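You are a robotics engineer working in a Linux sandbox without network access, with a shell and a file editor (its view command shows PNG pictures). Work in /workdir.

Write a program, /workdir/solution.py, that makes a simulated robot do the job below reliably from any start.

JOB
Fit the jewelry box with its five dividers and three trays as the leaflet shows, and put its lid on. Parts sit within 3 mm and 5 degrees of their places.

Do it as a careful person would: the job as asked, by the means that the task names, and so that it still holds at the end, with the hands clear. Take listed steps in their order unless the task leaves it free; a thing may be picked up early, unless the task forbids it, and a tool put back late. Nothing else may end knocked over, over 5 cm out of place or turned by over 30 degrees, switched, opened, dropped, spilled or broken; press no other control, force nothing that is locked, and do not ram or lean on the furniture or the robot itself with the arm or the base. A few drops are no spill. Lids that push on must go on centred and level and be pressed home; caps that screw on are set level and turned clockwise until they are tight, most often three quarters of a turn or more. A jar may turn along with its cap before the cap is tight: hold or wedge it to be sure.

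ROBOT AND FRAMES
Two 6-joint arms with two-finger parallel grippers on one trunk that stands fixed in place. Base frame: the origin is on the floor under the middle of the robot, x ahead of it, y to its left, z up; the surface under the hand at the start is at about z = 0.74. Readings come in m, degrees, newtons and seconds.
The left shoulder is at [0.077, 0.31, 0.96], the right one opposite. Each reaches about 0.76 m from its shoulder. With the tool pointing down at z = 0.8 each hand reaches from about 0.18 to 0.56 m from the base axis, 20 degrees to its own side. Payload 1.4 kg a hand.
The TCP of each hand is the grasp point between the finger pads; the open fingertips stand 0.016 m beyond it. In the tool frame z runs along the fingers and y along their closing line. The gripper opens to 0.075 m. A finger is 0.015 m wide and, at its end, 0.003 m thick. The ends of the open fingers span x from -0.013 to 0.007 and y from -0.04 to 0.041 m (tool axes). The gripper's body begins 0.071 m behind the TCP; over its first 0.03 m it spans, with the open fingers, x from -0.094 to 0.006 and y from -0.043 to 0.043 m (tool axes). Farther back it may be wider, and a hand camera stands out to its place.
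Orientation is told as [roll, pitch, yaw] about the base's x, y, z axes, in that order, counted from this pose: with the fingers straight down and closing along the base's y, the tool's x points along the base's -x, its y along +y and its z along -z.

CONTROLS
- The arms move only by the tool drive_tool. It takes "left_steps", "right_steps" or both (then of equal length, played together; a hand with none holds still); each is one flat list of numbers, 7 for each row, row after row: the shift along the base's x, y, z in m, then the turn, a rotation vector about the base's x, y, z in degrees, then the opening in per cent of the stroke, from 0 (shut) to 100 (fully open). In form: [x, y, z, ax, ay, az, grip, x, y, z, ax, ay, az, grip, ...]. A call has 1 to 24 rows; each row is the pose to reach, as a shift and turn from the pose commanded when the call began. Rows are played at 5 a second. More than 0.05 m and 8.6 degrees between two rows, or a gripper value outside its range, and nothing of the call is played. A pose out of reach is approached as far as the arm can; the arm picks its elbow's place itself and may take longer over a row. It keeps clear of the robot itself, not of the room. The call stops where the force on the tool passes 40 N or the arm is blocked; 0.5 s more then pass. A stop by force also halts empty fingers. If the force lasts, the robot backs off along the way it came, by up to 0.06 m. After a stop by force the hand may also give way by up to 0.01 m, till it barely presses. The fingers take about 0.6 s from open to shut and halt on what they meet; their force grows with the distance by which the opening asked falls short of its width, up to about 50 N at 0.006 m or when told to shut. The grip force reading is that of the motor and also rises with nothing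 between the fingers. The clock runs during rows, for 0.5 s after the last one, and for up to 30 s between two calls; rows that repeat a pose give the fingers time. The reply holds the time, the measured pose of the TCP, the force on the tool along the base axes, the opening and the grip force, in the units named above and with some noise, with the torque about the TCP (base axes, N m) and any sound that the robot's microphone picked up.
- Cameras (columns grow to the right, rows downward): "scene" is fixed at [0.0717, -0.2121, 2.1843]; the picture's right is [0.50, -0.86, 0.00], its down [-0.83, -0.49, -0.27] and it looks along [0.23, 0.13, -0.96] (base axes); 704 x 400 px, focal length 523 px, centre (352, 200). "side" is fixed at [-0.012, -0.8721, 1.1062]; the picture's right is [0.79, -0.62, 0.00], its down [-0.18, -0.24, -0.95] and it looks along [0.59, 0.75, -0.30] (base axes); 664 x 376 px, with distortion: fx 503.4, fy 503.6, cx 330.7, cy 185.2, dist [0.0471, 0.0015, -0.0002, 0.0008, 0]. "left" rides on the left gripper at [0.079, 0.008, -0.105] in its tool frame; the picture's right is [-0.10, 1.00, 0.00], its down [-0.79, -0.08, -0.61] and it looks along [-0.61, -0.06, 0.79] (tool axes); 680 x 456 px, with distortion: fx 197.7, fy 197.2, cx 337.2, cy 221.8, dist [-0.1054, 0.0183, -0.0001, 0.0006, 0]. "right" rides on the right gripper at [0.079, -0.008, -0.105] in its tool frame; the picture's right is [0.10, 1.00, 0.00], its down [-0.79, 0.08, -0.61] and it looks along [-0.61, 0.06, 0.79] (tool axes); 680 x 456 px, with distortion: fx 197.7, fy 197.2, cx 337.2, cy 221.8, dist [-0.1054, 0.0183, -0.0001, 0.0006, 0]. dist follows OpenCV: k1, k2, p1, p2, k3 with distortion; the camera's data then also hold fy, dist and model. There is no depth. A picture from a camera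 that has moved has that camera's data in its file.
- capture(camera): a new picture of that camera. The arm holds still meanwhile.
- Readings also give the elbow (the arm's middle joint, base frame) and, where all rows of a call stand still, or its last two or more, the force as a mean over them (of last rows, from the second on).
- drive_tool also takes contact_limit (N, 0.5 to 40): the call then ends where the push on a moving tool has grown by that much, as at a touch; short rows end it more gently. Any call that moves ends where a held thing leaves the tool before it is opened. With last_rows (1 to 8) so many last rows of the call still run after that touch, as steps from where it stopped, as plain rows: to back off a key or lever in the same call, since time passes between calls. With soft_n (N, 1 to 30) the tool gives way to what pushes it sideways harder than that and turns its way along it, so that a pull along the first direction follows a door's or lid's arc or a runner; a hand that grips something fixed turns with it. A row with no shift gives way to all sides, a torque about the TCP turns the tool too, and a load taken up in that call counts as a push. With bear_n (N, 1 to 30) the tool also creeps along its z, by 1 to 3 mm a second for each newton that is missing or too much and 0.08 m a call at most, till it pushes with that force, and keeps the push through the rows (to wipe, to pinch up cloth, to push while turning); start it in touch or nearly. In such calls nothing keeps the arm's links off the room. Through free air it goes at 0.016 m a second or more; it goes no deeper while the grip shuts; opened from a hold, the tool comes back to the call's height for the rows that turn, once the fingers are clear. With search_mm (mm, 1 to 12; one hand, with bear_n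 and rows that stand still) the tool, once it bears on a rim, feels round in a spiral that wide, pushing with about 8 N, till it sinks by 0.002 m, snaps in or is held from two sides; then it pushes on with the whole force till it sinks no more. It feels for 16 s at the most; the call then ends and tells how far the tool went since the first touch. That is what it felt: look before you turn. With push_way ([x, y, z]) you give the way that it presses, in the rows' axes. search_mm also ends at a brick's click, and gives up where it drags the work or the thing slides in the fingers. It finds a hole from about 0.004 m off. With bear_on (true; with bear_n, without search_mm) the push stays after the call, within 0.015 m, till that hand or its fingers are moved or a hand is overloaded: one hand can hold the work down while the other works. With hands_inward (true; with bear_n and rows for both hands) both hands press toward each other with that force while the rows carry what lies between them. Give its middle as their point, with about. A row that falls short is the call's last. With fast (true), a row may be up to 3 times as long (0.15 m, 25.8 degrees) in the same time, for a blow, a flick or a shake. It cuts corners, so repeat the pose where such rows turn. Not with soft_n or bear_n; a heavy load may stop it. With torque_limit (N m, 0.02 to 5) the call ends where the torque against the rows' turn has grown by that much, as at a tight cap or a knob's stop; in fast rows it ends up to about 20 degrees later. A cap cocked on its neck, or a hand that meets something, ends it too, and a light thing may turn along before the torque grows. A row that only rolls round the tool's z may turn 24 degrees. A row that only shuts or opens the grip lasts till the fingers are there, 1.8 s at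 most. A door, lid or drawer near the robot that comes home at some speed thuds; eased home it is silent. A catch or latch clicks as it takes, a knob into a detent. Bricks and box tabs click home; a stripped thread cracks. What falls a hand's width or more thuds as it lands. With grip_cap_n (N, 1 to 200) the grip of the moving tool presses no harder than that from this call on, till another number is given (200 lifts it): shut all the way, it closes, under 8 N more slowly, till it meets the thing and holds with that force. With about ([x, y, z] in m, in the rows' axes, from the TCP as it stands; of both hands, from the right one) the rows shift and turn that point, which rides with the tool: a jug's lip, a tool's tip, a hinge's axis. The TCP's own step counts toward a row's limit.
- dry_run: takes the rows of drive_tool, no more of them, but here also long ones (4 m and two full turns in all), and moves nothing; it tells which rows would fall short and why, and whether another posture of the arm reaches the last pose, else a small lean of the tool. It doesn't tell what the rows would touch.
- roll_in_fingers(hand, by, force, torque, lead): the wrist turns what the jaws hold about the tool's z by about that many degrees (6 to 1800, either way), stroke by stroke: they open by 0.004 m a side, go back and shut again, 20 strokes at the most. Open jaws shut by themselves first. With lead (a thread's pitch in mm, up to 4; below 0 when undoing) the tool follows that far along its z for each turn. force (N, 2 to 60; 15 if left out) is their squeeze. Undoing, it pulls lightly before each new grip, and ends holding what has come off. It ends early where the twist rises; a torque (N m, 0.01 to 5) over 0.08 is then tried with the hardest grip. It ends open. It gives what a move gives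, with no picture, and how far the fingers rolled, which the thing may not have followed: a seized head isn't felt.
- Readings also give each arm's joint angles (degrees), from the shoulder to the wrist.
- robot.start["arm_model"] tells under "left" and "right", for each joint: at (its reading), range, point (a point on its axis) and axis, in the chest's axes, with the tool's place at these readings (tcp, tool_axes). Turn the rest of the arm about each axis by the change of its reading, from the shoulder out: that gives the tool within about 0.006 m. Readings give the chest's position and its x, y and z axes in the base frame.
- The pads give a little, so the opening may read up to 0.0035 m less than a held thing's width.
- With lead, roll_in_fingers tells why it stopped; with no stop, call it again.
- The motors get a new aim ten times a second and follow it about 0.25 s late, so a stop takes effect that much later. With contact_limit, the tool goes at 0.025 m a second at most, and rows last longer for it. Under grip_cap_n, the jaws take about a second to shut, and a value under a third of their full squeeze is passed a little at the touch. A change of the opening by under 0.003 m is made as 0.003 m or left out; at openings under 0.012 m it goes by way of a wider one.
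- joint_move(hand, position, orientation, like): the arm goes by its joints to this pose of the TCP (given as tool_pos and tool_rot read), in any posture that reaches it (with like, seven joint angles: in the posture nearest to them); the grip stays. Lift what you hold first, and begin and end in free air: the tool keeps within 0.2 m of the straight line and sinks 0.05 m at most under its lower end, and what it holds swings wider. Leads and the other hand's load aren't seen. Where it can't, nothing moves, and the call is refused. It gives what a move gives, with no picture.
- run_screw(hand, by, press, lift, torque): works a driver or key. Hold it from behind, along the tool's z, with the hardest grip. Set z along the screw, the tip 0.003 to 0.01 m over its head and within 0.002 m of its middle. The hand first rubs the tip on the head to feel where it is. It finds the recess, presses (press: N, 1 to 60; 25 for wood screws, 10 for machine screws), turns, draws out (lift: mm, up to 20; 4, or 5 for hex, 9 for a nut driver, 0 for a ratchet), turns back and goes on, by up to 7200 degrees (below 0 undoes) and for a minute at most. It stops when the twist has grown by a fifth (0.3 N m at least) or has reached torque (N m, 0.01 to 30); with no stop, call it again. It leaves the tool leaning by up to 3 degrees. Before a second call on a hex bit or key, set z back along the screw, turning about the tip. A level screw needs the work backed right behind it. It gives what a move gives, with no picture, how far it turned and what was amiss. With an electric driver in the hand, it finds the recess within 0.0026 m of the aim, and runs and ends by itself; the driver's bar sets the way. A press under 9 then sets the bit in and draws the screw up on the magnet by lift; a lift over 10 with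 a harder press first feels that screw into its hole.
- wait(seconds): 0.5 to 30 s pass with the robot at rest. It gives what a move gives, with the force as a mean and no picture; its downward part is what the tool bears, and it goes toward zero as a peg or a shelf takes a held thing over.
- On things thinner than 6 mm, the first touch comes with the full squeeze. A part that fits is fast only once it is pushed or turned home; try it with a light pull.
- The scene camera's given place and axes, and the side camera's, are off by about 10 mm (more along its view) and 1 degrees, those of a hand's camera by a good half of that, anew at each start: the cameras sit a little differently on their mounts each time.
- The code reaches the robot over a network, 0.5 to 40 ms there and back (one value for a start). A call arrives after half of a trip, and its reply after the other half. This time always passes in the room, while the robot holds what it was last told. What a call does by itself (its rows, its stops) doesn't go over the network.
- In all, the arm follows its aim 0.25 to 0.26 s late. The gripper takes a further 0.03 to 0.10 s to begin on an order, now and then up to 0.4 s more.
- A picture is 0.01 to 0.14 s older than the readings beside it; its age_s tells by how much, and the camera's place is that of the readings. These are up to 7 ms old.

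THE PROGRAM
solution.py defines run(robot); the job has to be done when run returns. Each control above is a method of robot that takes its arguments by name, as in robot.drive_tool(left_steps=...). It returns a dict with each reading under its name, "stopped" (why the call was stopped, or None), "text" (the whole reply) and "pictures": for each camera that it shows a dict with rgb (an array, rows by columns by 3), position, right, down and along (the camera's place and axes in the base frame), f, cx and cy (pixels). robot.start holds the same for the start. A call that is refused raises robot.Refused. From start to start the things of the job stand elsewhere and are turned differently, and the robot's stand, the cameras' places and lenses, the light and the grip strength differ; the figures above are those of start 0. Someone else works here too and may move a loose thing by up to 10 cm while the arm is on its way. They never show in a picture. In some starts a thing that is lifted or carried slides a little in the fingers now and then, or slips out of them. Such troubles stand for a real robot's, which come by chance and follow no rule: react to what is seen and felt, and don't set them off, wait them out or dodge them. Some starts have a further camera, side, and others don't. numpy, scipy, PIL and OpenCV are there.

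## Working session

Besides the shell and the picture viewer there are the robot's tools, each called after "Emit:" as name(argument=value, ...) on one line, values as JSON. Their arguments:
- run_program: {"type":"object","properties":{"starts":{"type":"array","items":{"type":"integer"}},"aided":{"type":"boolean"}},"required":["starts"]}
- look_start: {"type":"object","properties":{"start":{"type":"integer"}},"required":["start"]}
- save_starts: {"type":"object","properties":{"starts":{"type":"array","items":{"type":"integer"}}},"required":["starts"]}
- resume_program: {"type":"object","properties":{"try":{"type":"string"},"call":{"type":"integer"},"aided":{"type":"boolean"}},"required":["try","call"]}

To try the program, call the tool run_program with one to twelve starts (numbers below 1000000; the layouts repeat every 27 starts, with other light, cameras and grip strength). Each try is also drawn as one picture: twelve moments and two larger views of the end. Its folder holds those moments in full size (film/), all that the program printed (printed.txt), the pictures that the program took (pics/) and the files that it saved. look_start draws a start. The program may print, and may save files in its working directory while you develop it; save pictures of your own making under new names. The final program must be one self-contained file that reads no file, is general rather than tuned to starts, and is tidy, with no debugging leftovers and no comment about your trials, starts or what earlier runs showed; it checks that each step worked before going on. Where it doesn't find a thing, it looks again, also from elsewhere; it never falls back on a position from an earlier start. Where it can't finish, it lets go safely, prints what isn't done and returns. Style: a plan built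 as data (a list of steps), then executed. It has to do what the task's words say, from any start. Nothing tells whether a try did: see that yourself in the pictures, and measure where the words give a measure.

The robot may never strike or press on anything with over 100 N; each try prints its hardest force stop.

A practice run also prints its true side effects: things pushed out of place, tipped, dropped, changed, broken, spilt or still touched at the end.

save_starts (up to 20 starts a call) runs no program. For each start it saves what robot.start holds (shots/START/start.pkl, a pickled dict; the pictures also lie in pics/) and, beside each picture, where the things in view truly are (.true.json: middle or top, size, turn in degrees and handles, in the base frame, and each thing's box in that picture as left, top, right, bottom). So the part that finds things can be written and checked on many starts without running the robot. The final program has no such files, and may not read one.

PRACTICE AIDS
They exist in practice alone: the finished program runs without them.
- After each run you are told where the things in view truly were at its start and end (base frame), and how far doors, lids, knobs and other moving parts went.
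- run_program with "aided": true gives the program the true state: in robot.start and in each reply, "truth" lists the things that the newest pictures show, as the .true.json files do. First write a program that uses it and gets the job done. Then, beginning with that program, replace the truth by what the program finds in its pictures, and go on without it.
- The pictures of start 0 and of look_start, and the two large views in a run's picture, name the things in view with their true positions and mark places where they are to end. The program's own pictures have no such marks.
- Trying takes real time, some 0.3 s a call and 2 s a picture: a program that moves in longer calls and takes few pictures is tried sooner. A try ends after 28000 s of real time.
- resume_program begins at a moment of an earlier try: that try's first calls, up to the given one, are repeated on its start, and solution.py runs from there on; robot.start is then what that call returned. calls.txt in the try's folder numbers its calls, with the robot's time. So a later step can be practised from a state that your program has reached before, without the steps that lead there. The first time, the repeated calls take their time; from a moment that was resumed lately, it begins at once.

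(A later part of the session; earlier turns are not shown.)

View /workdir/tmp/a.png

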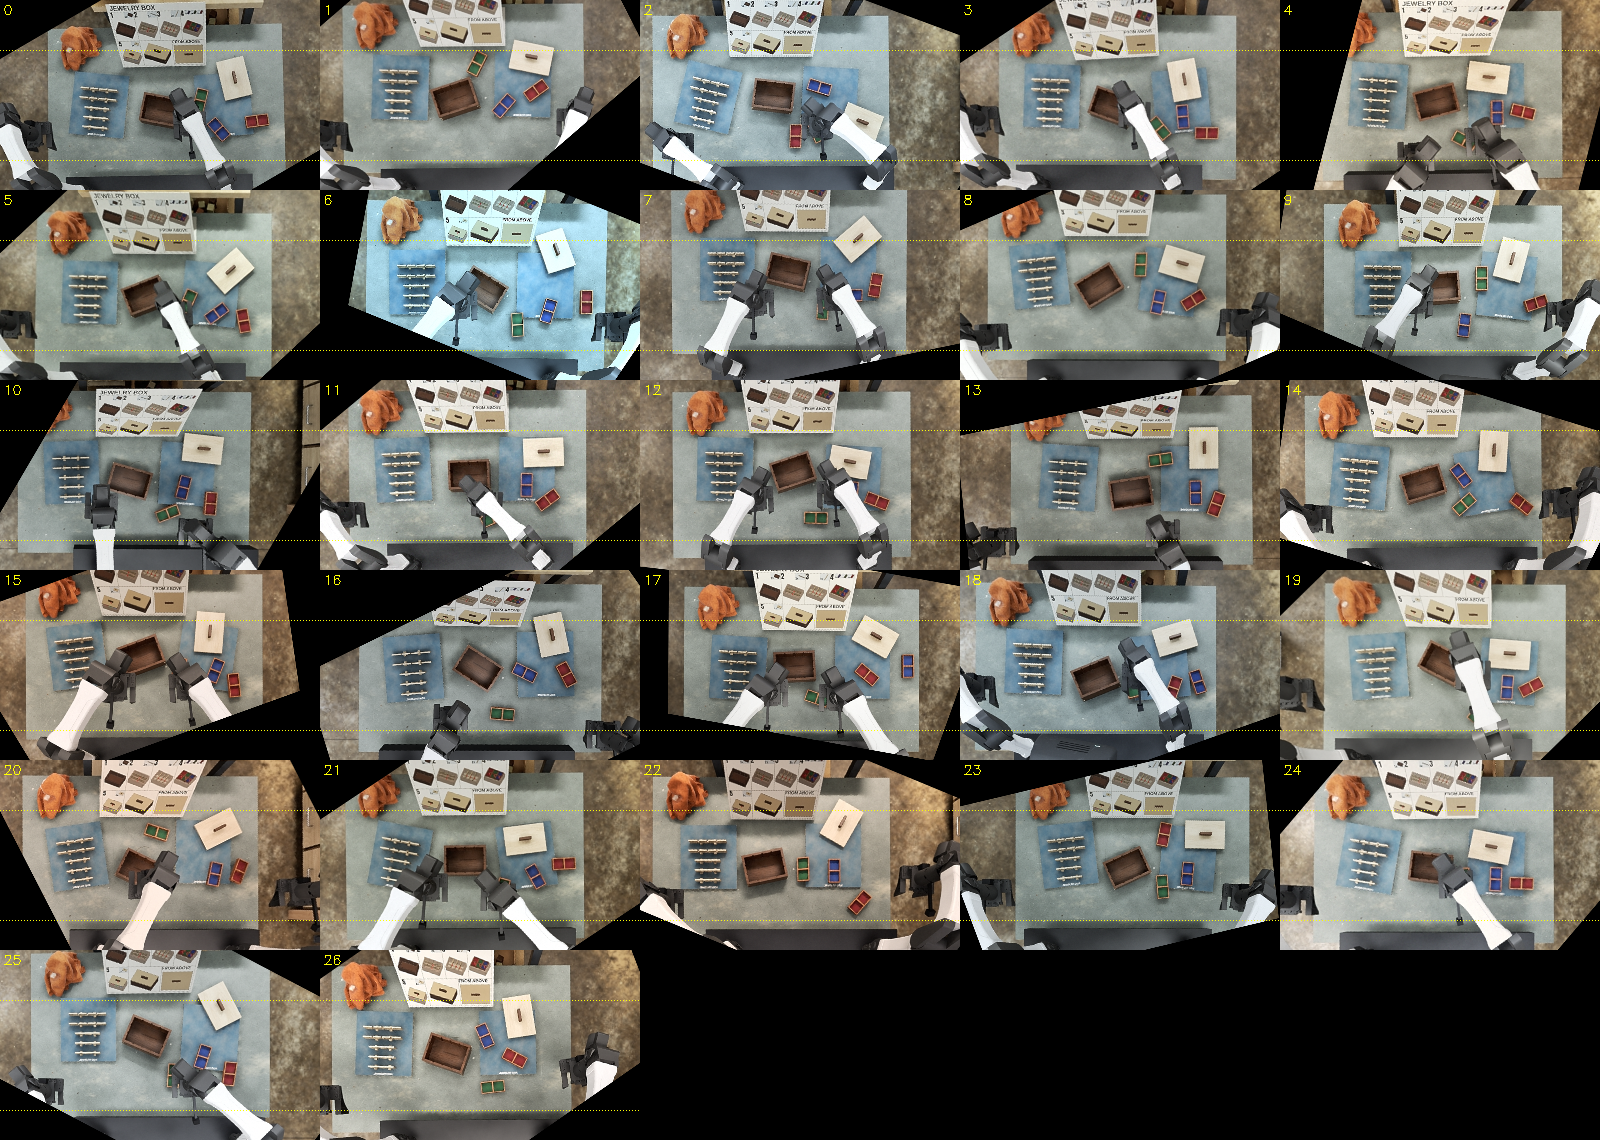

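View /workdir/tmp/b.png

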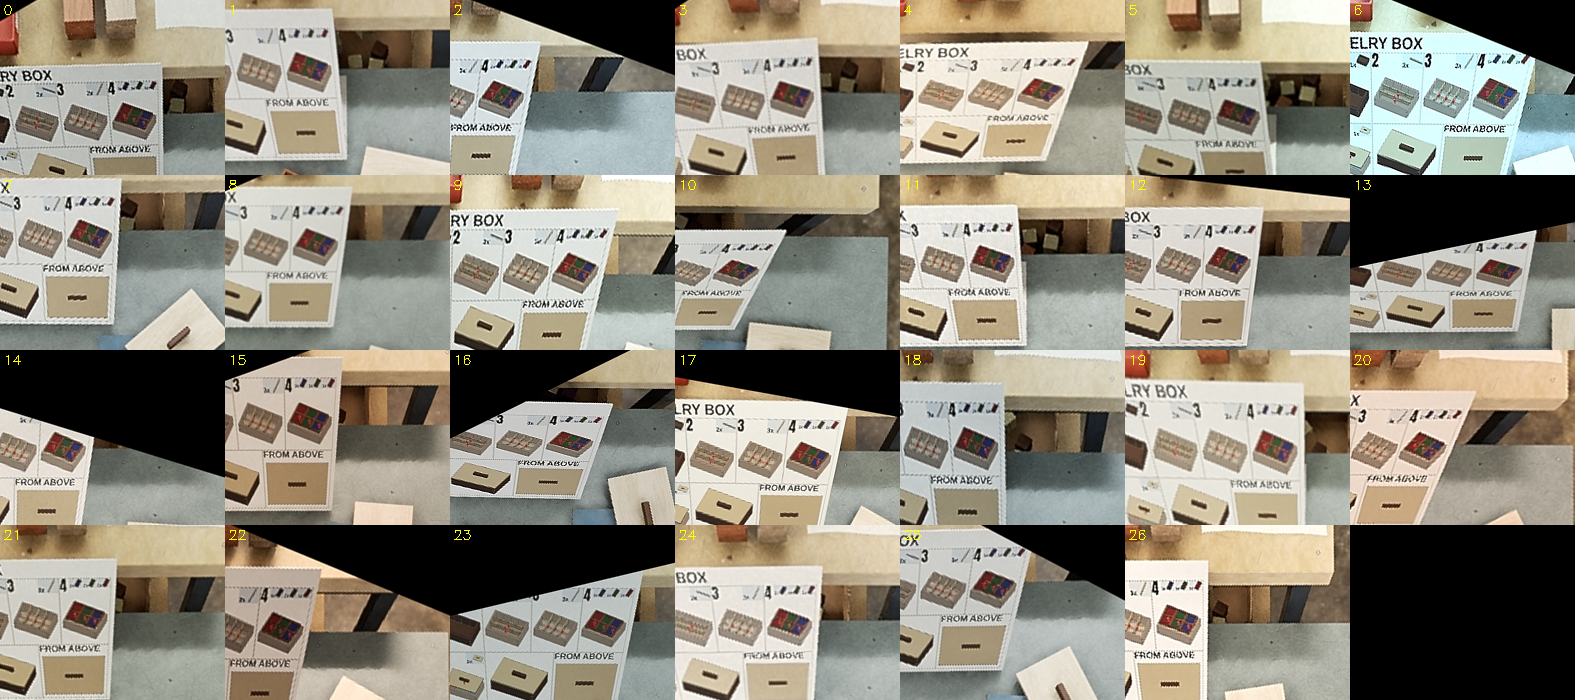

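```bash
cd /workdir; ls; ls tmp; cat tmp/vis.py
```

```text
pics
runs
shots
solution.py
start0
tmp
a.png
b.png
base.py
base2.py
boxviews.pkl
boxviews2.pkl
c.png
fing.py
fing2.py
fingV.pkl
geo1.py
geo2.py
geo3.py
geo4.py
geo5.py
grip.py
kin.py
kin0.py
m0.png
m1.png
m2.png
mont.py
reach.py
vis.py
import numpy as np, cv2
from scipy.spatial.transform import Rotation as Rot
np.set_printoptions(precision=4,suppress=True,linewidth=160)
DOWN=np.diag([-1.,1.,-1.])
def rot(v): return Rot.from_rotvec(np.asarray(v,float)).as_matrix()
def rv(R): return Rot.from_matrix(R[:3,:3]).as_rotvec()
def rz(d): return rot([0,0,np.radians(d)])
def ry(d): return rot([0,np.radians(d),0])
def rx(d): return rot([np.radians(d),0,0])
def rpy(r): return Rot.from_euler('xyz',r,degrees=True).as_matrix()@DOWN
def pose(p=(0,0,0),R=np.eye(3)):
    T=np.eye(4); T[:3,:3]=R; T[:3,3]=p; return T
def inv(T): return pose(-T[:3,:3].T@T[:3,3],T[:3,:3].T)
def xf(T,P): return P@T[:3,:3].T+T[:3,3]
def nudge(T,d): return pose(T[:3,3]+d[:3],rot(d[3:])@T[:3,:3])
def diff(A,B): return np.r_[A[:3,3]-B[:3,3],rv(A[:3,:3]@B[:3,:3].T)]
def mmdeg(d): return np.r_[d[:3]*1000,np.degrees(d[3:])].round(2)
class View:
    def __init__(s,pic):
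        s.rgb=pic['rgb']; s.h,s.w=s.rgb.shape[:2]
        s.f=np.array([pic['f'],pic.get('fy',pic['f'])]); s.c=np.array([pic['cx'],pic['cy']],float)+CENTRE_SHIFT
        s.k=np.array(pic.get('dist',np.zeros(5)),float)
        U,_,V=np.linalg.svd(np.array([pic['right'],pic['down'],pic['along']],float).T)
        s.told=pose(pic['position'],U@V); s.T=s.told.copy()
        s.img=cv2.GaussianBlur(s.rgb.astype(np.float32)/255,(0,0),0.6)
        s.free=np.ones((s.h,s.w),bool)
    def px(s,X,T=None):
        P=xf(inv(s.T if T is None else T),X); z=np.maximum(P[...,2],1e-3)
        x,y=P[...,0]/z,P[...,1]/z; r=np.minimum(x*x+y*y,9.); k=s.k
        g=1+r*(k[0]+r*(k[1]+r*k[4]))
        return np.stack([x*g+2*k[2]*x*y+k[3]*(r+2*x*x),y*g+k[2]*(r+2*y*y)+2*k[3]*x*y],-1)*s.f+s.c
    def ray(s,uv):
        K=np.array([[s.f[0],0,s.c[0]],[0,s.f[1],s.c[1]],[0,0,1]])
        n=cv2.undistortPointsIter(np.asarray(uv,float).reshape(-1,1,2),K,s.k,None,None,(3,50,1e-8)).reshape(-1,2)
        return np.c_[n,np.ones(len(n))]@s.T[:3,:3].T
    def sees(s,uv,m=3):
        ok=(uv[:,0]>m)&(uv[:,0]<s.w-1-m)&(uv[:,1]>m)&(uv[:,1]<s.h-1-m)
        ij=np.round(uv[ok]).astype(int); ok[ok]=s.free[ij[:,1],ij[:,0]]
        return ok
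CENTRE_SHIFT=0.0
class Shape:
    def __init__(s): s.solids=[]; s.E=[]
    def solid(s,lo,hi): s.solids.append((np.minimum(lo,hi),np.maximum(lo,hi)))
    def edge(s,a,b,into,kind=0,tag='',n=None): s.E.append((np.array(a,float),np.array(b,float),np.array(into,float),kind,tag,n))
    def loop(s,pts,z,kind=0,tag='',flip=1):
        for a,b in zip(pts,pts[1:]+pts[:1]):
            d=np.subtract(b,a); d=d/np.linalg.norm(d)
            s.edge([*a,z],[*b,z],[-d[1]*flip,d[0]*flip,0],kind,tag)
    def done(s,step=0.003,counts=None):
        P,D,I,K,G=[],[],[],[],[]; s.counts=[]
        for j,(a,b,i,k,tag,n) in enumerate(s.E):
            L=np.linalg.norm(b-a); n=counts[j] if counts else n or max(1,int(round(L/step)))
            s.counts.append(n)
            for t in (np.arange(n)+0.5)/n: P.append(a+(b-a)*t); D.append((b-a)/L); I.append(i); K.append(k); G.append(tag)
        s.P,s.D,s.I,s.K,s.G=map(np.array,(P,D,I,K,G))
        s.lo=np.array([a for a,b in s.solids])+1e-4; s.hi=np.array([b for a,b in s.solids])-1e-4
        return s
    def hides(s,T,X,eye):
        Ti=inv(T); p=xf(Ti,X)[:,None]; d=xf(Ti,eye)-p; d=np.where(abs(d)<1e-9,1e-9,d)
        a,b=(s.lo-p)/d,(s.hi-p)/d
        t0,t1=np.minimum(a,b).max(2),np.maximum(a,b).min(2)
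        return ((t0<t1)&(t1>0)&(t0<1)).any(1)
def rect(a,b,x=0,y=0): return [(x-a,y-b),(x+a,y-b),(x+a,y+b),(x-a,y+b)]
def box_shape(g,counts=None):
    s=Shape(); A,B,H=g['A'],g['B'],g['H']; a,b=A-g['wx'],B-g['wy']; d=g['gd']; w=g['gw']/2; F=g['F']
    xs=[-g['px'],0,g['px']]; ys=[-g['py'],g['py']]
    s.solid([-A,-B,0],[A,B,F])
    for k in(-1,1):
        s.solid([k*A,-B,0],[k*(a+d),B,H]); s.solid([-A,k*B,0],[A,k*(b+d),H])
        e=[-A]+[v+t for v in xs for t in(-w,w)]+[A]
        for u,v in zip(e[::2],e[1::2]): s.solid([u,k*b,0],[v,k*B,H])
        e=[-B]+[v+t for v in ys for t in(-w,w)]+[B]
        for u,v in zip(e[::2],e[1::2]): s.solid([k*a,u,0],[k*A,v,H])
    s.loop(rect(A,B),H,0,'out'); s.loop(rect(A,B),0,0,'foot'); s.loop(rect(a,b),F,0,'floor')
    pts=[(-a,-b)]
    for x in xs: pts+=[(x-w,-b),(x-w,-b-d),(x+w,-b-d),(x+w,-b)]
    pts+=[(a,-b)]
    for y in ys: pts+=[(a,y-w),(a+d,y-w),(a+d,y+w),(a,y+w)]
    pts+=[(-x,-y) for x,y in pts]
    s.loop(pts,H,1,'in',-1)
    for x,y in rect(A,B): s.edge([x,y,0],[x,y,H],[-x,-y,0],0,'corner')
    return s.done(counts=counts)
BOX=dict(A=.1,B=.07,H=.062,wx=.01,wy=.01,gd=.003,gw=.0075,px=.045,py=.02,F=.008)
def divider_shape(g,long,counts=None):
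    s=Shape(); L=(g['LL'] if long else g['LS'])/2; t=g['t']/2; H=g['H']; w=g['sw']/2
    at=[-g['px'],0,g['px']] if long else [-g['py'],g['py']]
    e=[-L]+[v+k for v in at for k in(-w,w)]+[L]; seg=list(zip(e[::2],e[1::2]))
    z=H-g['sd'] if long else g['sd']
    s.solid([-L,-t,0 if long else H],[L,t,z])
    for u,v in seg:
        s.solid([u,-t,0],[v,t,H])
        s.loop(rect((v-u)/2,t,(u+v)/2),H if long else 0,1 if long else 0,'top' if long else 'foot')
    s.loop(rect(L,t),0 if long else H,0 if long else 1,'foot' if long else 'top')
    for x,y in rect(L,t): s.edge([x,y,0],[x,y,H],[-x,0,0],0,'end')
    for v in at:
        s.loop(rect(w,t,v),z,0,'slot')
        for x,y in rect(w,t,v): s.edge([x,y,z],[x,y,H if long else 0],[x-v,0,0],0,'slotside')
    return s.done(counts=counts)
DIV=dict(LL=.183,LS=.123,t=.0056,H=.028,pitch=.048,bx=.032,bl=.005,b0=.0035,b1=.0095,bh=.01,sw=.0075,sd=.014,px=.045,py=.02)
def tray_shape(g,counts=None):
    s=Shape(); A,B,H=.029,.058,.018; a,b,m=A-g['w'],B-g['we'],g['m']/2
    s.solid([-A,-B,0],[A,B,g['F']]); s.solid([-A,-m,0],[A,m,g['mh']])
    for k in(-1,1):
        s.solid([k*A,-B,0],[k*a,B,H]); s.solid([-A,k*B,0],[A,k*b,H])
        s.loop(rect(a,(b-m)/2,0,k*(b+m)/2),H,1,'in',-1); s.loop(rect(a,(b-m)/2,0,k*(b+m)/2),g['F'],0,'floor')
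    s.loop(rect(A,B),H,0,'out'); s.loop(rect(A,B),0,0,'foot')
    return s.done(counts=counts)
TRAY=dict(w=.004,we=.004,m=.005,F=.004,mh=.018)
def lid_shape(g,counts=None):
    s=Shape(); A,B=g['A'],g['B']; a,b=g['ha'],g['hb']; z0,z1,H=g['z0'],g['z1'],g['H']
    s.solid([-A,-B,z0],[A,B,z1]); s.solid([-a,-b,z1],[a,b,H])
    s.loop(rect(A,B),z1,1,'top'); s.loop(rect(A,B),z0,0,'under'); s.loop(rect(a,b),z1,1,'hfoot',-1); s.loop(rect(a,b),H,0,'htop')
    for x,y in rect(a,b): s.edge([x,y,z1],[x,y,H],[x,y,0],0,'hside')
    return s.done(counts=counts)
LID=dict(A=.1,B=.07,ha=.028,hb=.007,z0=.006,z1=.014,H=.034)
def measure(view,shape,T,others,reach,floor=0.012):
    """Edge candidates along the normals of the visible samples."""
    X=xf(T,shape.P); uv=view.px(X); ok=view.sees(uv); eye=view.T[:3,3]
    ok&=(X-eye)@view.T[:3,2]>0.02
    for s,S in [(shape,T)]+others: ok[ok]=~s.hides(S,X[ok],eye)
    i=np.flatnonzero(ok); X,uv=X[i],uv[i]
    t=view.px(X+1e-4*shape.D[i]@T[:3,:3].T)-uv; t/=np.linalg.norm(t,axis=1)[:,None]+1e-12
    n=np.c_[-t[:,1],t[:,0]]; n*=np.where(((view.px(X+1e-4*shape.I[i]@T[:3,:3].T)-uv)*n).sum(1)<0,-1,1)[:,None]
    if not len(i): return i,uv,n,np.zeros(0),np.zeros(0)
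    s=np.arange(-reach-1,reach+1.01,0.5)
    prof=0
    for a in(-0.8,0,0.8):
        m=(uv[:,None]+a*t[:,None]+s[None,:,None]*n[:,None]).astype(np.float32)
        prof=prof+cv2.remap(view.img,m[...,0],m[...,1],cv2.INTER_CUBIC,borderMode=cv2.BORDER_REPLICATE)/3
    g=prof[:,2:]-prof[:,:-2]; mag=np.sqrt((g*g).mean(2)); s=s[1:-1]
    pol=(shape.K[i]==0)[:,None]|(g[...,0]+0.5*g[...,1]>0)
    peak=(mag[:,1:-1]>=mag[:,:-2])&(mag[:,1:-1]>mag[:,2:])&pol[:,1:-1]&(mag[:,1:-1]>floor)
    sc=np.where(peak,np.sqrt(mag[:,1:-1])*np.exp(-0.5*(s[1:-1]/(0.6*reach))**2),0)
    j=sc.argmax(1)+1; r=np.arange(len(i)); a,b,c=mag[r,j-1],mag[r,j],mag[r,j+1]
    off=s[j]+0.25*(a-c)/np.minimum(a-2*b+c,-1e-9)
    found=sc.max(1)>0
    return i,uv,n,np.where(found,off,0),np.where(found,b,0)
def fit(view,items,sig,reaches=(8,6,4,3,2,2)):
    """camera only; items=[(shape,T)]"""
    for reach in reaches:
        obs=[]
        for k,(s,T) in enumerate(items):
            i,uv,n,off,st=measure(view,s,T,items[:k]+items[k+1:],reach)
            obs.append((xf(T,s.P[i]),n,uv+off[:,None]*n,st))
        X,n,q,st=[np.concatenate(a) for a in zip(*obs)]
        for it in range(4):
            uv=view.px(X); e=((q-uv)*n).sum(1)
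            g=np.stack([((view.px(X+d)-uv)*n).sum(1) for d in np.eye(3)*1e-5],1)/1e-5
            J=-np.c_[g,np.cross(X-view.T[:3,3],g)]
            w=np.minimum(st/0.04,1)/(1+(e/(0.2*reach))**2)
            W=np.diag(1/np.array(sig)**2)
            view.T=nudge(view.T,np.linalg.solve(J.T@(w[:,None]*J)+W,J.T@(w*e)-W@diff(view.T,view.told)))
    return np.mean((abs(e)<0.7)&(st>0)),len(e)
def draw(view,items,scale=3):
    im=cv2.resize(view.rgb[...,::-1],None,fx=scale,fy=scale,interpolation=cv2.INTER_CUBIC)
    for k,(s,T) in enumerate(items):
        i,uv,n,off,st=measure(view,s,T,items[:k]+items[k+1:],2)
        for p,o,t in zip(uv,off,st):
            cv2.circle(im,tuple(np.round(((p+.5)*scale-.5)*8).astype(int)),9,(0,255,0) if t>0 and abs(o)<0.7 else (0,0,255),-1,cv2.LINE_AA,3)
    return im
```

```bash
cd /workdir; cat tmp/kin.py tmp/base2.py tmp/grip.py tmp/fing.py tmp/fing2.py tmp/reach.py tmp/mont.py
```

```text
import numpy as np
from scipy.spatial.transform import Rotation as Rot
DOWN=np.diag([-1.,1.,-1.])
def rot(v): return Rot.from_rotvec(np.asarray(v,float)).as_matrix()
def rz(d): return rot([0,0,np.radians(d)])
def ry(d): return rot([0,np.radians(d),0])
def rx(d): return rot([np.radians(d),0,0])
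def rpy(r): return Rot.from_euler('xyz',r,degrees=True).as_matrix()@DOWN
L1=0.264; L2=np.hypot(0.06,0.245); A2=np.degrees(np.arctan2(0.06,0.245)); L3=0.074
OFF=np.array([0.044,0,0.1663])
def ik(hand,p,R):
    s=1 if hand=='left' else -1
    W=p-R@OFF-np.array([0.06,0.3*s,0.96])
    az=np.arctan2(W[1],W[0]); e=np.array([np.cos(az),np.sin(az),0]); n=np.array([-e[1],e[0],0])
    z=R[:,2]; zr,zz=z@e,z[2]; h=np.hypot(zr,zz)
    r=W@e-0.02-L3*zr/h; u=W[2]-L3*zz/h
    d=np.hypot(r,u)
    c=np.clip((d*d-L1*L1-L2*L2)/(2*L1*L2),-1,1); b=np.degrees(np.arccos(c))
    q2=np.degrees(np.arctan2(r,u)-np.arctan2(L2*np.sin(np.radians(b)),L1+L2*c))
    q3=b+A2
    q4=np.degrees(np.arctan2(zr,zz))%360-q2-q3
    q5=90+s*np.degrees(np.arcsin(z@n))
    a5=np.cross(n,z); a5/=np.linalg.norm(a5)
    x0=a5; y0=np.cross(z,x0)
    roll=np.degrees(np.arctan2(R[:,0]@y0,R[:,0]@x0))
    return np.array([-s*np.degrees(az),q2,q3,q4,q5,-s*roll]), L1+L2-d
if __name__=='__main__':
    import pickle
    np.set_printoptions(precision=3,suppress=True,linewidth=160)
    for i in (0,1,6):
        s=pickle.load(open(f'shots/{i}/start.pkl','rb'))
        for h in ('left','right'):
            print(ik(h,np.array(s[h+'_tool_pos']),rpy(s[h+'_tool_rot'])),s[h+'_joint angles'])
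def fk(hand,q):
    s=1 if hand=='left' else -1
    A=rz(-s*q[0]); p=np.array([0.06,0.3*s,0.96])+A@[0.02,0,0]
    B=A@ry(q[1]); p=p+B@[0,0,L1]
    B=B@ry(q[2]); p=p+B@[-0.06,0,0.245]
    B=B@ry(q[3]); p=p+B@[0,0,L3]
    R=B@rx(-s*(q[4]-90))@rz(-s*q[5])
    return p+R@OFF,R
import numpy as np, pickle, time
from scipy.spatial.transform import Rotation as Rot
np.set_printoptions(precision=4,suppress=True,linewidth=160)
DOWN=np.diag([-1.,1.,-1.])
def rot(v): return Rot.from_rotvec(np.asarray(v,float)).as_matrix()
def rv(R): return Rot.from_matrix(R).as_rotvec()
def rz(d): return rot([0,0,np.radians(d)])
def ry(d): return rot([0,np.radians(d),0])
def rx(d): return rot([np.radians(d),0,0])
def rpy(r): return Rot.from_euler('xyz',r,degrees=True).as_matrix()@DOWN
class X:
    def __init__(s,robot):
        s.r=robot; s.last=robot.start; s.log=[]; s.grip={'left':100,'right':100}
        s.cmd={h:s.pose(h) for h in('left','right')}
        s.truth=robot.start.get('truth')
    def pose(s,h): return np.array(s.last[h+'_tool_pos']),rpy(s.last[h+'_tool_rot'])
    def rec(s,tag,r):
        if 'left_tool_pos' in r or 'right_tool_pos' in r: s.last={**s.last,**r}
        s.log.append((tag,dict(r),{h:s.cmd[h] for h in s.cmd}))
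    def save(s): pickle.dump(s.log,open('log.pkl','wb'))
    def go(s,h,p,R=None,grip=None,step=0.03,astep=7,hold=0,say=True,**kw):
        p=np.array(p,float); p0,R0=s.cmd[h]
        if R is None: R=R0
        if grip is not None: s.grip[h]=grip
        d=p-p0; w=np.degrees(rv(R@R0.T))
        n=max(1,int(np.ceil(max(np.linalg.norm(d)/step,np.linalg.norm(w)/astep))))
        if n+hold>24:
            s.go(h,p0+d/2,rot(np.radians(w/2))@R0,None,step,astep,0,False,**kw); return s.go(h,p,R,None,step,astep,hold,say,**kw)
        rows=[]
        for i in range(1,n+1+hold):
            f=min(i/n,1); rows+=list(d*f)+list(w*f)+[s.grip[h]]
        r=s.r.drive_tool(**{h+'_steps':[float(x) for x in rows]},**kw)
        s.cmd[h]=(p,R); s.rec('go',r)
        q,Q=s.pose(h)
        if say: print('t%.1f'%r['time_s'],h,'cmd',p,'err mm',(q-p)*1000,'deg',np.degrees(rv(Q@R.T)).round(1),'F',r[h+'_force'],'w',r[h+'_gripper_width'],'stop',r['stopped'])
        return r
    def cap(s,c,tag=''):
        r=s.r.capture(camera=c); s.rec('cap_'+c+tag,r); return r
    def thing(s,n):
        t=s.truth['things'] if isinstance(s.truth,dict) else s.truth
        return [x for x in t if x['name']==n]
L1=0.264; L2=np.hypot(0.06,0.245); A2=np.degrees(np.arctan2(0.06,0.245)); L3=0.074
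OFF=np.array([0.044,0,0.1663])
def ik(hand,p,R):
    s=1 if hand=='left' else -1
    W=p-R@OFF-np.array([0.06,0.3*s,0.96])
    az=np.arctan2(W[1],W[0]); e=np.array([np.cos(az),np.sin(az),0]); n=np.array([-e[1],e[0],0])
    z=R[:,2]; zr,zz=z@e,z[2]; h=np.hypot(zr,zz)
    r=W@e-0.02-L3*zr/h; u=W[2]-L3*zz/h
    d=np.hypot(r,u)
    c=np.clip((d*d-L1*L1-L2*L2)/(2*L1*L2),-1,1); b=np.degrees(np.arccos(c))
    q2=np.degrees(np.arctan2(r,u)-np.arctan2(L2*np.sin(np.radians(b)),L1+L2*c))
    q3=b+A2
    q4=np.degrees(np.arctan2(zr,zz))%360-q2-q3
    q5=90+s*np.degrees(np.arcsin(z@n))
    a5=np.cross(n,z); a5/=np.linalg.norm(a5)
    x0=a5; y0=np.cross(z,x0)
    roll=np.degrees(np.arctan2(R[:,0]@y0,R[:,0]@x0))
    return np.array([-s*np.degrees(az),q2,q3,q4,q5,-s*roll]), L1+L2-d
def fk(hand,q):
    s=1 if hand=='left' else -1
    A=rz(-s*q[0]); p=np.array([0.06,0.3*s,0.96])+A@[0.02,0,0]
    B=A@ry(q[1]); p=p+B@[0,0,L1]
    B=B@ry(q[2]); p=p+B@[-0.06,0,0.245]
    B=B@ry(q[3]); p=p+B@[0,0,L3]
    R=B@rx(-s*(q[4]-90))@rz(-s*q[5])
    return p+R@OFF,R
import sys; sys.path.insert(0,'tmp')
from fing2 import *
from kin import ik,fk
VF=pickle.load(open('tmp/fingV.pkl','rb'))
def calib(pic,hand,w=0.075):
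    v=tool_view(pic,hand); s=shape(VF,w,hand); coarse(v,s); sc=fit(v,[(s,np.eye(4))],[.005]*3+[.002]*3,(4,3,2,2)); return v.T,sc
def gmask(v,C,w):
    m=np.zeros((v.h,v.w),np.uint8)
    hulls=[[(6,0,16),(6,2.5,16),(-7,0,15),(-7,2.5,15),(6,7.6,-13),(6,0,-13),(-30,0,-13)],[(6,0,-13),(6,7.6,-13),(-30,0,-13),(6,26,-55),(6,0,-55),(-62,0,-55),(6,26,-70)]]
    sets=[np.array(h)*[1e-3,s*1e-3,1e-3]+[0,s*w/2,0] for h in hulls for s in(-1,1)]
    sets.append(np.array([(x,y,z) for x in(-.06,.007) for y in(-.05,0,.05) for z in(-.059,-.1)]))
    sets.append(np.array([(x,y,z) for x in(-.05,-.01) for y in(-.035,.035) for z in(-.09,-.16)]))
    for P in sets: cv2.fillConvexPoly(m,cv2.convexHull(np.round(v.px(P,C)).astype(np.int32)),1)
    v.free=cv2.dilate(m,np.ones((7,7)))==0
def hand_view(entry,hand,C,shift=-0.5):
    pic,r=entry[:2]; v=View(pic); v.c=v.c+shift
    v.tool=pose(r[hand+'_tool_pos'],rpy(r[hand+'_tool_rot'])); v.told=v.tool@C; v.T=v.told.copy(); gmask(v,C,r[hand+'_gripper_width']); v.C=C; v.hand=hand; return v
BOX.update(wx=.0105,wy=.0105,gw=.0074,py=.0205,F=.0087)
if __name__=='__main__':
    out=[]
    for run,T in(('006_start3',pose([.455,.001,.74],rz(-109))),('006_start6',pose([.488,-.006,.74],rz(-121)))):
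        D=load(run); names=list(D)
        for hand,k in(('left',1),('right',17)):
            C,sc=calib(D[names[k]][0],hand); print(run,hand,sc,mmdeg(diff(C,nominal(hand)))); V=[]
            for n in names[k+4:k+16]:
                v=hand_view(D[n],hand,C); it=[(box_shape(BOX),T)]; sc=search(v,it,0.03); V.append((v,[T]))
                tt=v.T@inv(C); q=ik(hand,v.tool[:3,3],v.tool[:3,:3])[0]
                print(n,'%.2f %d'%sc,mmdeg(diff(tt,v.tool)),'q',q.round(0),'dq',(ik(hand,tt[:3,3],tt[:3,:3])[0]-q).round(1))
            out.append(V)
    pickle.dump(out,open('tmp/boxviews2.pkl','wb'))
import sys; sys.path.insert(0,'tmp')
from geo1 import *
from scipy.sparse import lil_matrix
def nominal(hand):
    s=1 if hand=='left' else -1
    z=np.array([-0.6089,-0.0594*s,0.7910]); x=np.array([-0.0975*s,0.9952,0.0]); z/=np.linalg.norm(z); x-=z*(x@z); x/=np.linalg.norm(x)
    return pose([0.0794,0.0079*s,-0.1047],np.c_[x,np.cross(z,x),z])
def tool_view(pic,hand):
    v=View(pic); v.c=v.c-0.5; v.told=nominal(hand); v.T=v.told.copy(); return v
if __name__=='__main__':
    D=load('006_start3'); v=tool_view(D['006_left'][0],'left')
    W=[.075,.053,.010]
    obs=[[(278,211),(257,239),(201,298),(195,310),(385,202),(402,227),(460,276),(470,301)],
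         [(294,211),(278,235),(221,297),(217,311),(370,204),(385,227),(438,280),(447,304)],
         [(322.5,208),(314,232),(263,295),(260,311),(340,206.5),(349,230),(392,287),(399,307)]]
    sg=np.array([-1]*4+[1]*4)
    def res(x):
        T=nudge(v.told,x[:6]); P=x[6:].reshape(8,3); r=[]
        for w,o in zip(W,obs): r.append((v.px(P+np.outer(sg,[0,w/2,0]),T)-o).ravel())
        return np.concatenate(r+[x[:3]/0.005,x[3:6]/0.005,(P[0]-[0.003,-0.001,0.016])/0.0005,(P[4]-[0.003,0.001,0.016])/0.0005])
    s=least_squares(res,np.r_[np.zeros(6),np.tile([0,0,-0.02],8)])
    print(mmdeg(s.x[:6])); print(s.x[6:].reshape(8,3)*1000, abs(s.fun).max())
    v.T=nudge(v.told,s.x[:6])
    for uv,y in [((281,215),-.0375),((283,226),-.0375),((284,330),-.0375),((233,310),-.0375),((240,295),-.0375),((383,206),.0375),((383,216),.0375),((395,305),.0375),((430,303),.0375),((420,285),.0375)]:
        d=v.ray([uv])[0]; print(uv,(v.T[:3,3]+d*(y-v.T[1,3])/d[1])*1000)
import sys; sys.path.insert(0,'tmp')
from fing import *
import json
# polylines: (side, vertices mm, sign of 'outward' y or vector)
LINES=[(-1,[(3,-1.6,15.8),(3,-4,3),(3,-7,-12),(3,-16,-33),(3,-25,-52),(3,-25.5,-60)],(0,-1,0)),
       (1,[(3,1.6,15.8),(3,4,3),(2,6.5,-9.5),(1,15,-29),(0,24,-48),(-4,25.8,-58)],(0,1,0)),
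       (-1,[(0,0,15.8),(-4,0,14.8),(-8.5,0,12),(-20,0,-3),(-35,0,-23),(-48,0,-41)],(-1,0,1)),
       (1,[(0,0,15.8),(-4,0,14.8),(-8.5,0,12),(-20,0,-3),(-32,0,-19),(-42,0,-33)],(-1,0,1)),
       (-1,[(3,-1.3,16),(3,-0.3,16.2)],(0.3,0,1)),(1,[(3,1.3,16),(3,0.3,16.2)],(0.3,0,1))]
V0=np.concatenate([np.array(l[1],float) for l in LINES])/1000
def samples():
    rows=[];k=0
    for side,vs,out in LINES:
        vs=np.array(vs,float)
        for j in range(len(vs)-1):
            n=max(1,int(np.linalg.norm(vs[j+1]-vs[j])/2.5))
            for t in (np.arange(n)+.5)/n: rows.append((k+j,t,side,*out))
        k+=len(vs)
    return np.array(rows)
S=samples(); J=S[:,0].astype(int)
def pts(V,w,hand):
    m=np.array([1,1 if hand=='left' else -1,1])
    return (V[J]*(1-S[:,1:2])+V[J+1]*S[:,1:2]+np.outer(S[:,2],[0,w/2,0]))*m,(V[J+1]-V[J])*m,S[:,3:6]*m
def shape(V,w,hand):
    s=Shape(); s.P,D,s.I=pts(V,w,hand); s.D=D/np.linalg.norm(D,axis=1)[:,None]; s.K=np.ones(len(D),int); s.G=np.array(['f']*len(D)); s.lo=np.ones((1,3))*9; s.hi=s.lo+1; return s
def coarse(v,s):
    g=np.log(cv2.GaussianBlur(v.img.max(2),(0,0),1.3)+0.05); gx,gy=cv2.Sobel(g,cv2.CV_32F,1,0)/8,cv2.Sobel(g,cv2.CV_32F,0,1)/8
    uv=v.px(s.P); t=v.px(s.P+1e-4*s.D)-uv; n=np.c_[-t[:,1],t[:,0]]/np.linalg.norm(t,axis=1)[:,None]; n*=np.sign(((v.px(s.P+1e-4*s.I)-uv)*n).sum(1))[:,None]
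    a=np.arange(-.015,.0151,.0015); G=np.stack(np.meshgrid(a,a,a),-1).reshape(-1,3)
    q=np.round(v.px(s.P[None]-G[:,None])).astype(int)
    sc=np.clip(gx[q[...,1],q[...,0]]*n[:,0]+gy[q[...,1],q[...,0]]*n[:,1],-.12,.12).mean(1)
    v.T=nudge(v.told,np.r_[G[sc.argmax()],0,0,0]); return sc.max()
if __name__=='__main__':
    cams=[]
    for run in('006_start3','006_start6'):
        D=load(run); names=list(D)
        for hand,ks in(('left',names[1:5]),('right',names[17:21])):
            cams.append((hand,[(tool_view(D[k][0],hand),D[k][1][hand+'_gripper_width']) for k in ks]))
    for i in range(27):
        s=pickle.load(open(f'shots/{i}/start.pkl','rb'))
        if i in(3,6): continue
        for hand in('left','right'): cams.append((hand,[(tool_view(s['pictures'][hand],hand),0.075)]))
    V=V0.copy(); I=np.eye(4)
    for rnd,reach in enumerate((5,4,3,3,2,2,2,2)):
        use=cams[:4] if rnd<4 else cams
        for c,(hand,vs) in enumerate(use):
            if rnd==0 or (rnd==4 and c>3):
                v,w=vs[0]; s=shape(V,w,hand); coarse(v,s); fit(v,[(s,I)],[.005]*3+[.002]*3,(4,3,2))
                for u,_ in vs: u.T=v.T
        obs=[]
        for c,(hand,vs) in enumerate(use):
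            for v,w in vs:
                i,uv,n,off,st=measure(v,shape(V,w,hand),I,[],reach); m=(st>0)&~((J[i]>=12)&(J[i]<24)&(w/2-S[i,2]*abs(v.T[1,3])<0.006))
                obs.append((c,v,w,hand,i[m],n[m],(uv+off[:,None]*n)[m],np.sqrt(np.minimum(st[m]/0.05,1))*(1 if c<4 else .5)))
        nv=V.size
        def res(x):
            U=V+x[:nv].reshape(-1,3); r=[]; Ts=[nudge(vs[0][0].T,x[nv+6*c:nv+6*c+6]) for c,(h,vs) in enumerate(use)]
            for c,v,w,hand,i,n,q,wt in obs: e=((q-v.px(pts(U,w,hand)[0][i],Ts[c]))*n).sum(1)/(0.15*reach); r.append(wt*np.sign(e)*np.sqrt(np.log1p(e*e)))
            for T,(h,vs) in zip(Ts,use): r.append(diff(T,vs[0][0].told)/([.004]*3+[.006]*3))
            r.append((U-V0).ravel()/0.004); r.append(U[12:24,1]/0.0003)
            return np.concatenate(r)
        sp=lil_matrix((len(res(np.zeros(nv+6*len(use)))),nv+6*len(use)),dtype=int); k=0
        for c,v,w,hand,i,*_ in obs:
            for r,j in enumerate(J[i]): sp[k+r,3*j:3*j+6]=1
            sp[k:k+len(i),nv+6*c:nv+6*c+6]=1; k+=len(i)
        for c in range(len(use)): sp[k:k+6,nv+6*c:nv+6*c+6]=1; k+=6
        for j in range(nv): sp[k+j,j]=1
        for j in range(12): sp[k+nv+j,3*(12+j)+1]=1
        s=least_squares(res,np.zeros(nv+6*len(use)),jac_sparsity=sp,x_scale=1e-3,max_nfev=12,tr_options=dict(atol=1e-9,btol=1e-9,maxiter=2000))
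        V=V+s.x[:nv].reshape(-1,3)
        for c,(h,vs) in enumerate(use):
            T=nudge(vs[0][0].T,s.x[nv+6*c:nv+6*c+6])
            for v,_ in vs: v.T=T
        print(rnd,np.median(abs(s.fun))*.15*reach)
    print((V*1000).round(1).tolist())
    d=np.array([mmdeg(diff(vs[0][0].T,vs[0][0].told)) for h,vs in cams]); print(d[:8]); print(d.mean(0),d.std(0),abs(d).max(0))
    pickle.dump(V,open('tmp/fingV.pkl','wb'))
    mont([draw(v,[(shape(V,w,h),I)],3)[540:1050,540:1500] for h,vs in cams[:2] for v,w in vs[::3]],'tmp/a.png',2,0.8)
import json,pickle,glob,numpy as np,sys
sys.path.insert(0,'tmp')
from kin import *
def things(i):
    T={}
    for f in glob.glob(f'shots/{i}/pics/*.true.json'):
        for x in json.load(open(f))['things']:
            T[(x['name'],tuple(x['centre']))]=x
    return list(T.values())
LO=np.array([-148,-88,2,-88,2,-118]);HI=np.array([173,118,175,88,178,118])
def ok(h,p,R,m=0.004):
    q,s=ik(h,np.array(p),R); return s>m and (q>LO+2).all() and (q<HI-2).all()
def mintilt(h,p,yaw,roll=False):
    best=None
    for fl in (0,180):
        for t in sorted(range(-70,71,2),key=abs):
            R=rz(yaw+fl)@(rx(t) if roll else ry(-t))@DOWN
            if ok(h,p,R) and ok(h,np.array(p)+[0,0,0.05],R):
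                if best is None or abs(t)<abs(best[1]): best=((yaw+fl+180)%360-180,t)
                break
    return best
if __name__=='__main__':
  for i in range(27):
    T=things(i); g=lambda n:[x for x in T if x['name']==n]
    b=g('jewelry box')[0]; c=np.array(b['centre']); yw=b['yaw']; ex=rz(yw)@[1,0,0]; ey=rz(yw)@[0,1,0]
    c[2]=0.78
    out=f'{i} '
    out+='LD'+str([mintilt('left',x['centre'][:2]+[0.78],x['yaw'],True) for x in g('long divider')])
    out+=' putL'+str([mintilt('left',c+s*0.021*ey,yw) for s in(-1,1)])
    out+=' putS'+str([mintilt('left',c+s*0.046*ex,yw+90) for s in(-1,1)])
    out+=' trayR'+str([mintilt('right',c+s*0.06*ex+[0,0,0.02],yw) for s in(-1,1)])
    out+=' lidR'+str([mintilt('right',c+[0,0,0.05],yw+a) for a in(0,90)])
    l=g('jewelry box lid')[0]
    out+=' pick'+str([mintilt('right',l['centre'][:2]+[0.78],l['yaw']+a) for a in(0,90)])
    print(out.replace('.0','').replace(', ',','))
import sys, cv2, numpy as np
def mont(files, out, cols=3, scale=1.0, crop=None, labels=None):
    ims=[]
    for i,f in enumerate(files):
        im=cv2.imread(f) if isinstance(f,str) else f
        if crop: im=im[crop[1]:crop[3],crop[0]:crop[2]]
        im=cv2.resize(im,None,fx=scale,fy=scale,interpolation=cv2.INTER_CUBIC if scale>1 else cv2.INTER_AREA)
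        lab = labels[i] if labels else (f if isinstance(f,str) else str(i))
        cv2.putText(im,lab[-34:],(3,14),cv2.FONT_HERSHEY_SIMPLEX,0.45,(0,255,255),1)
        ims.append(im)
    h=max(i.shape[0] for i in ims); w=max(i.shape[1] for i in ims)
    rows=(len(ims)+cols-1)//cols
    M=np.zeros((rows*h,cols*w,3),np.uint8)
    for i,im in enumerate(ims):
        M[(i//cols)*h:(i//cols)*h+im.shape[0],(i%cols)*w:(i%cols)*w+im.shape[1]]=im
    cv2.imwrite(out,M)
```

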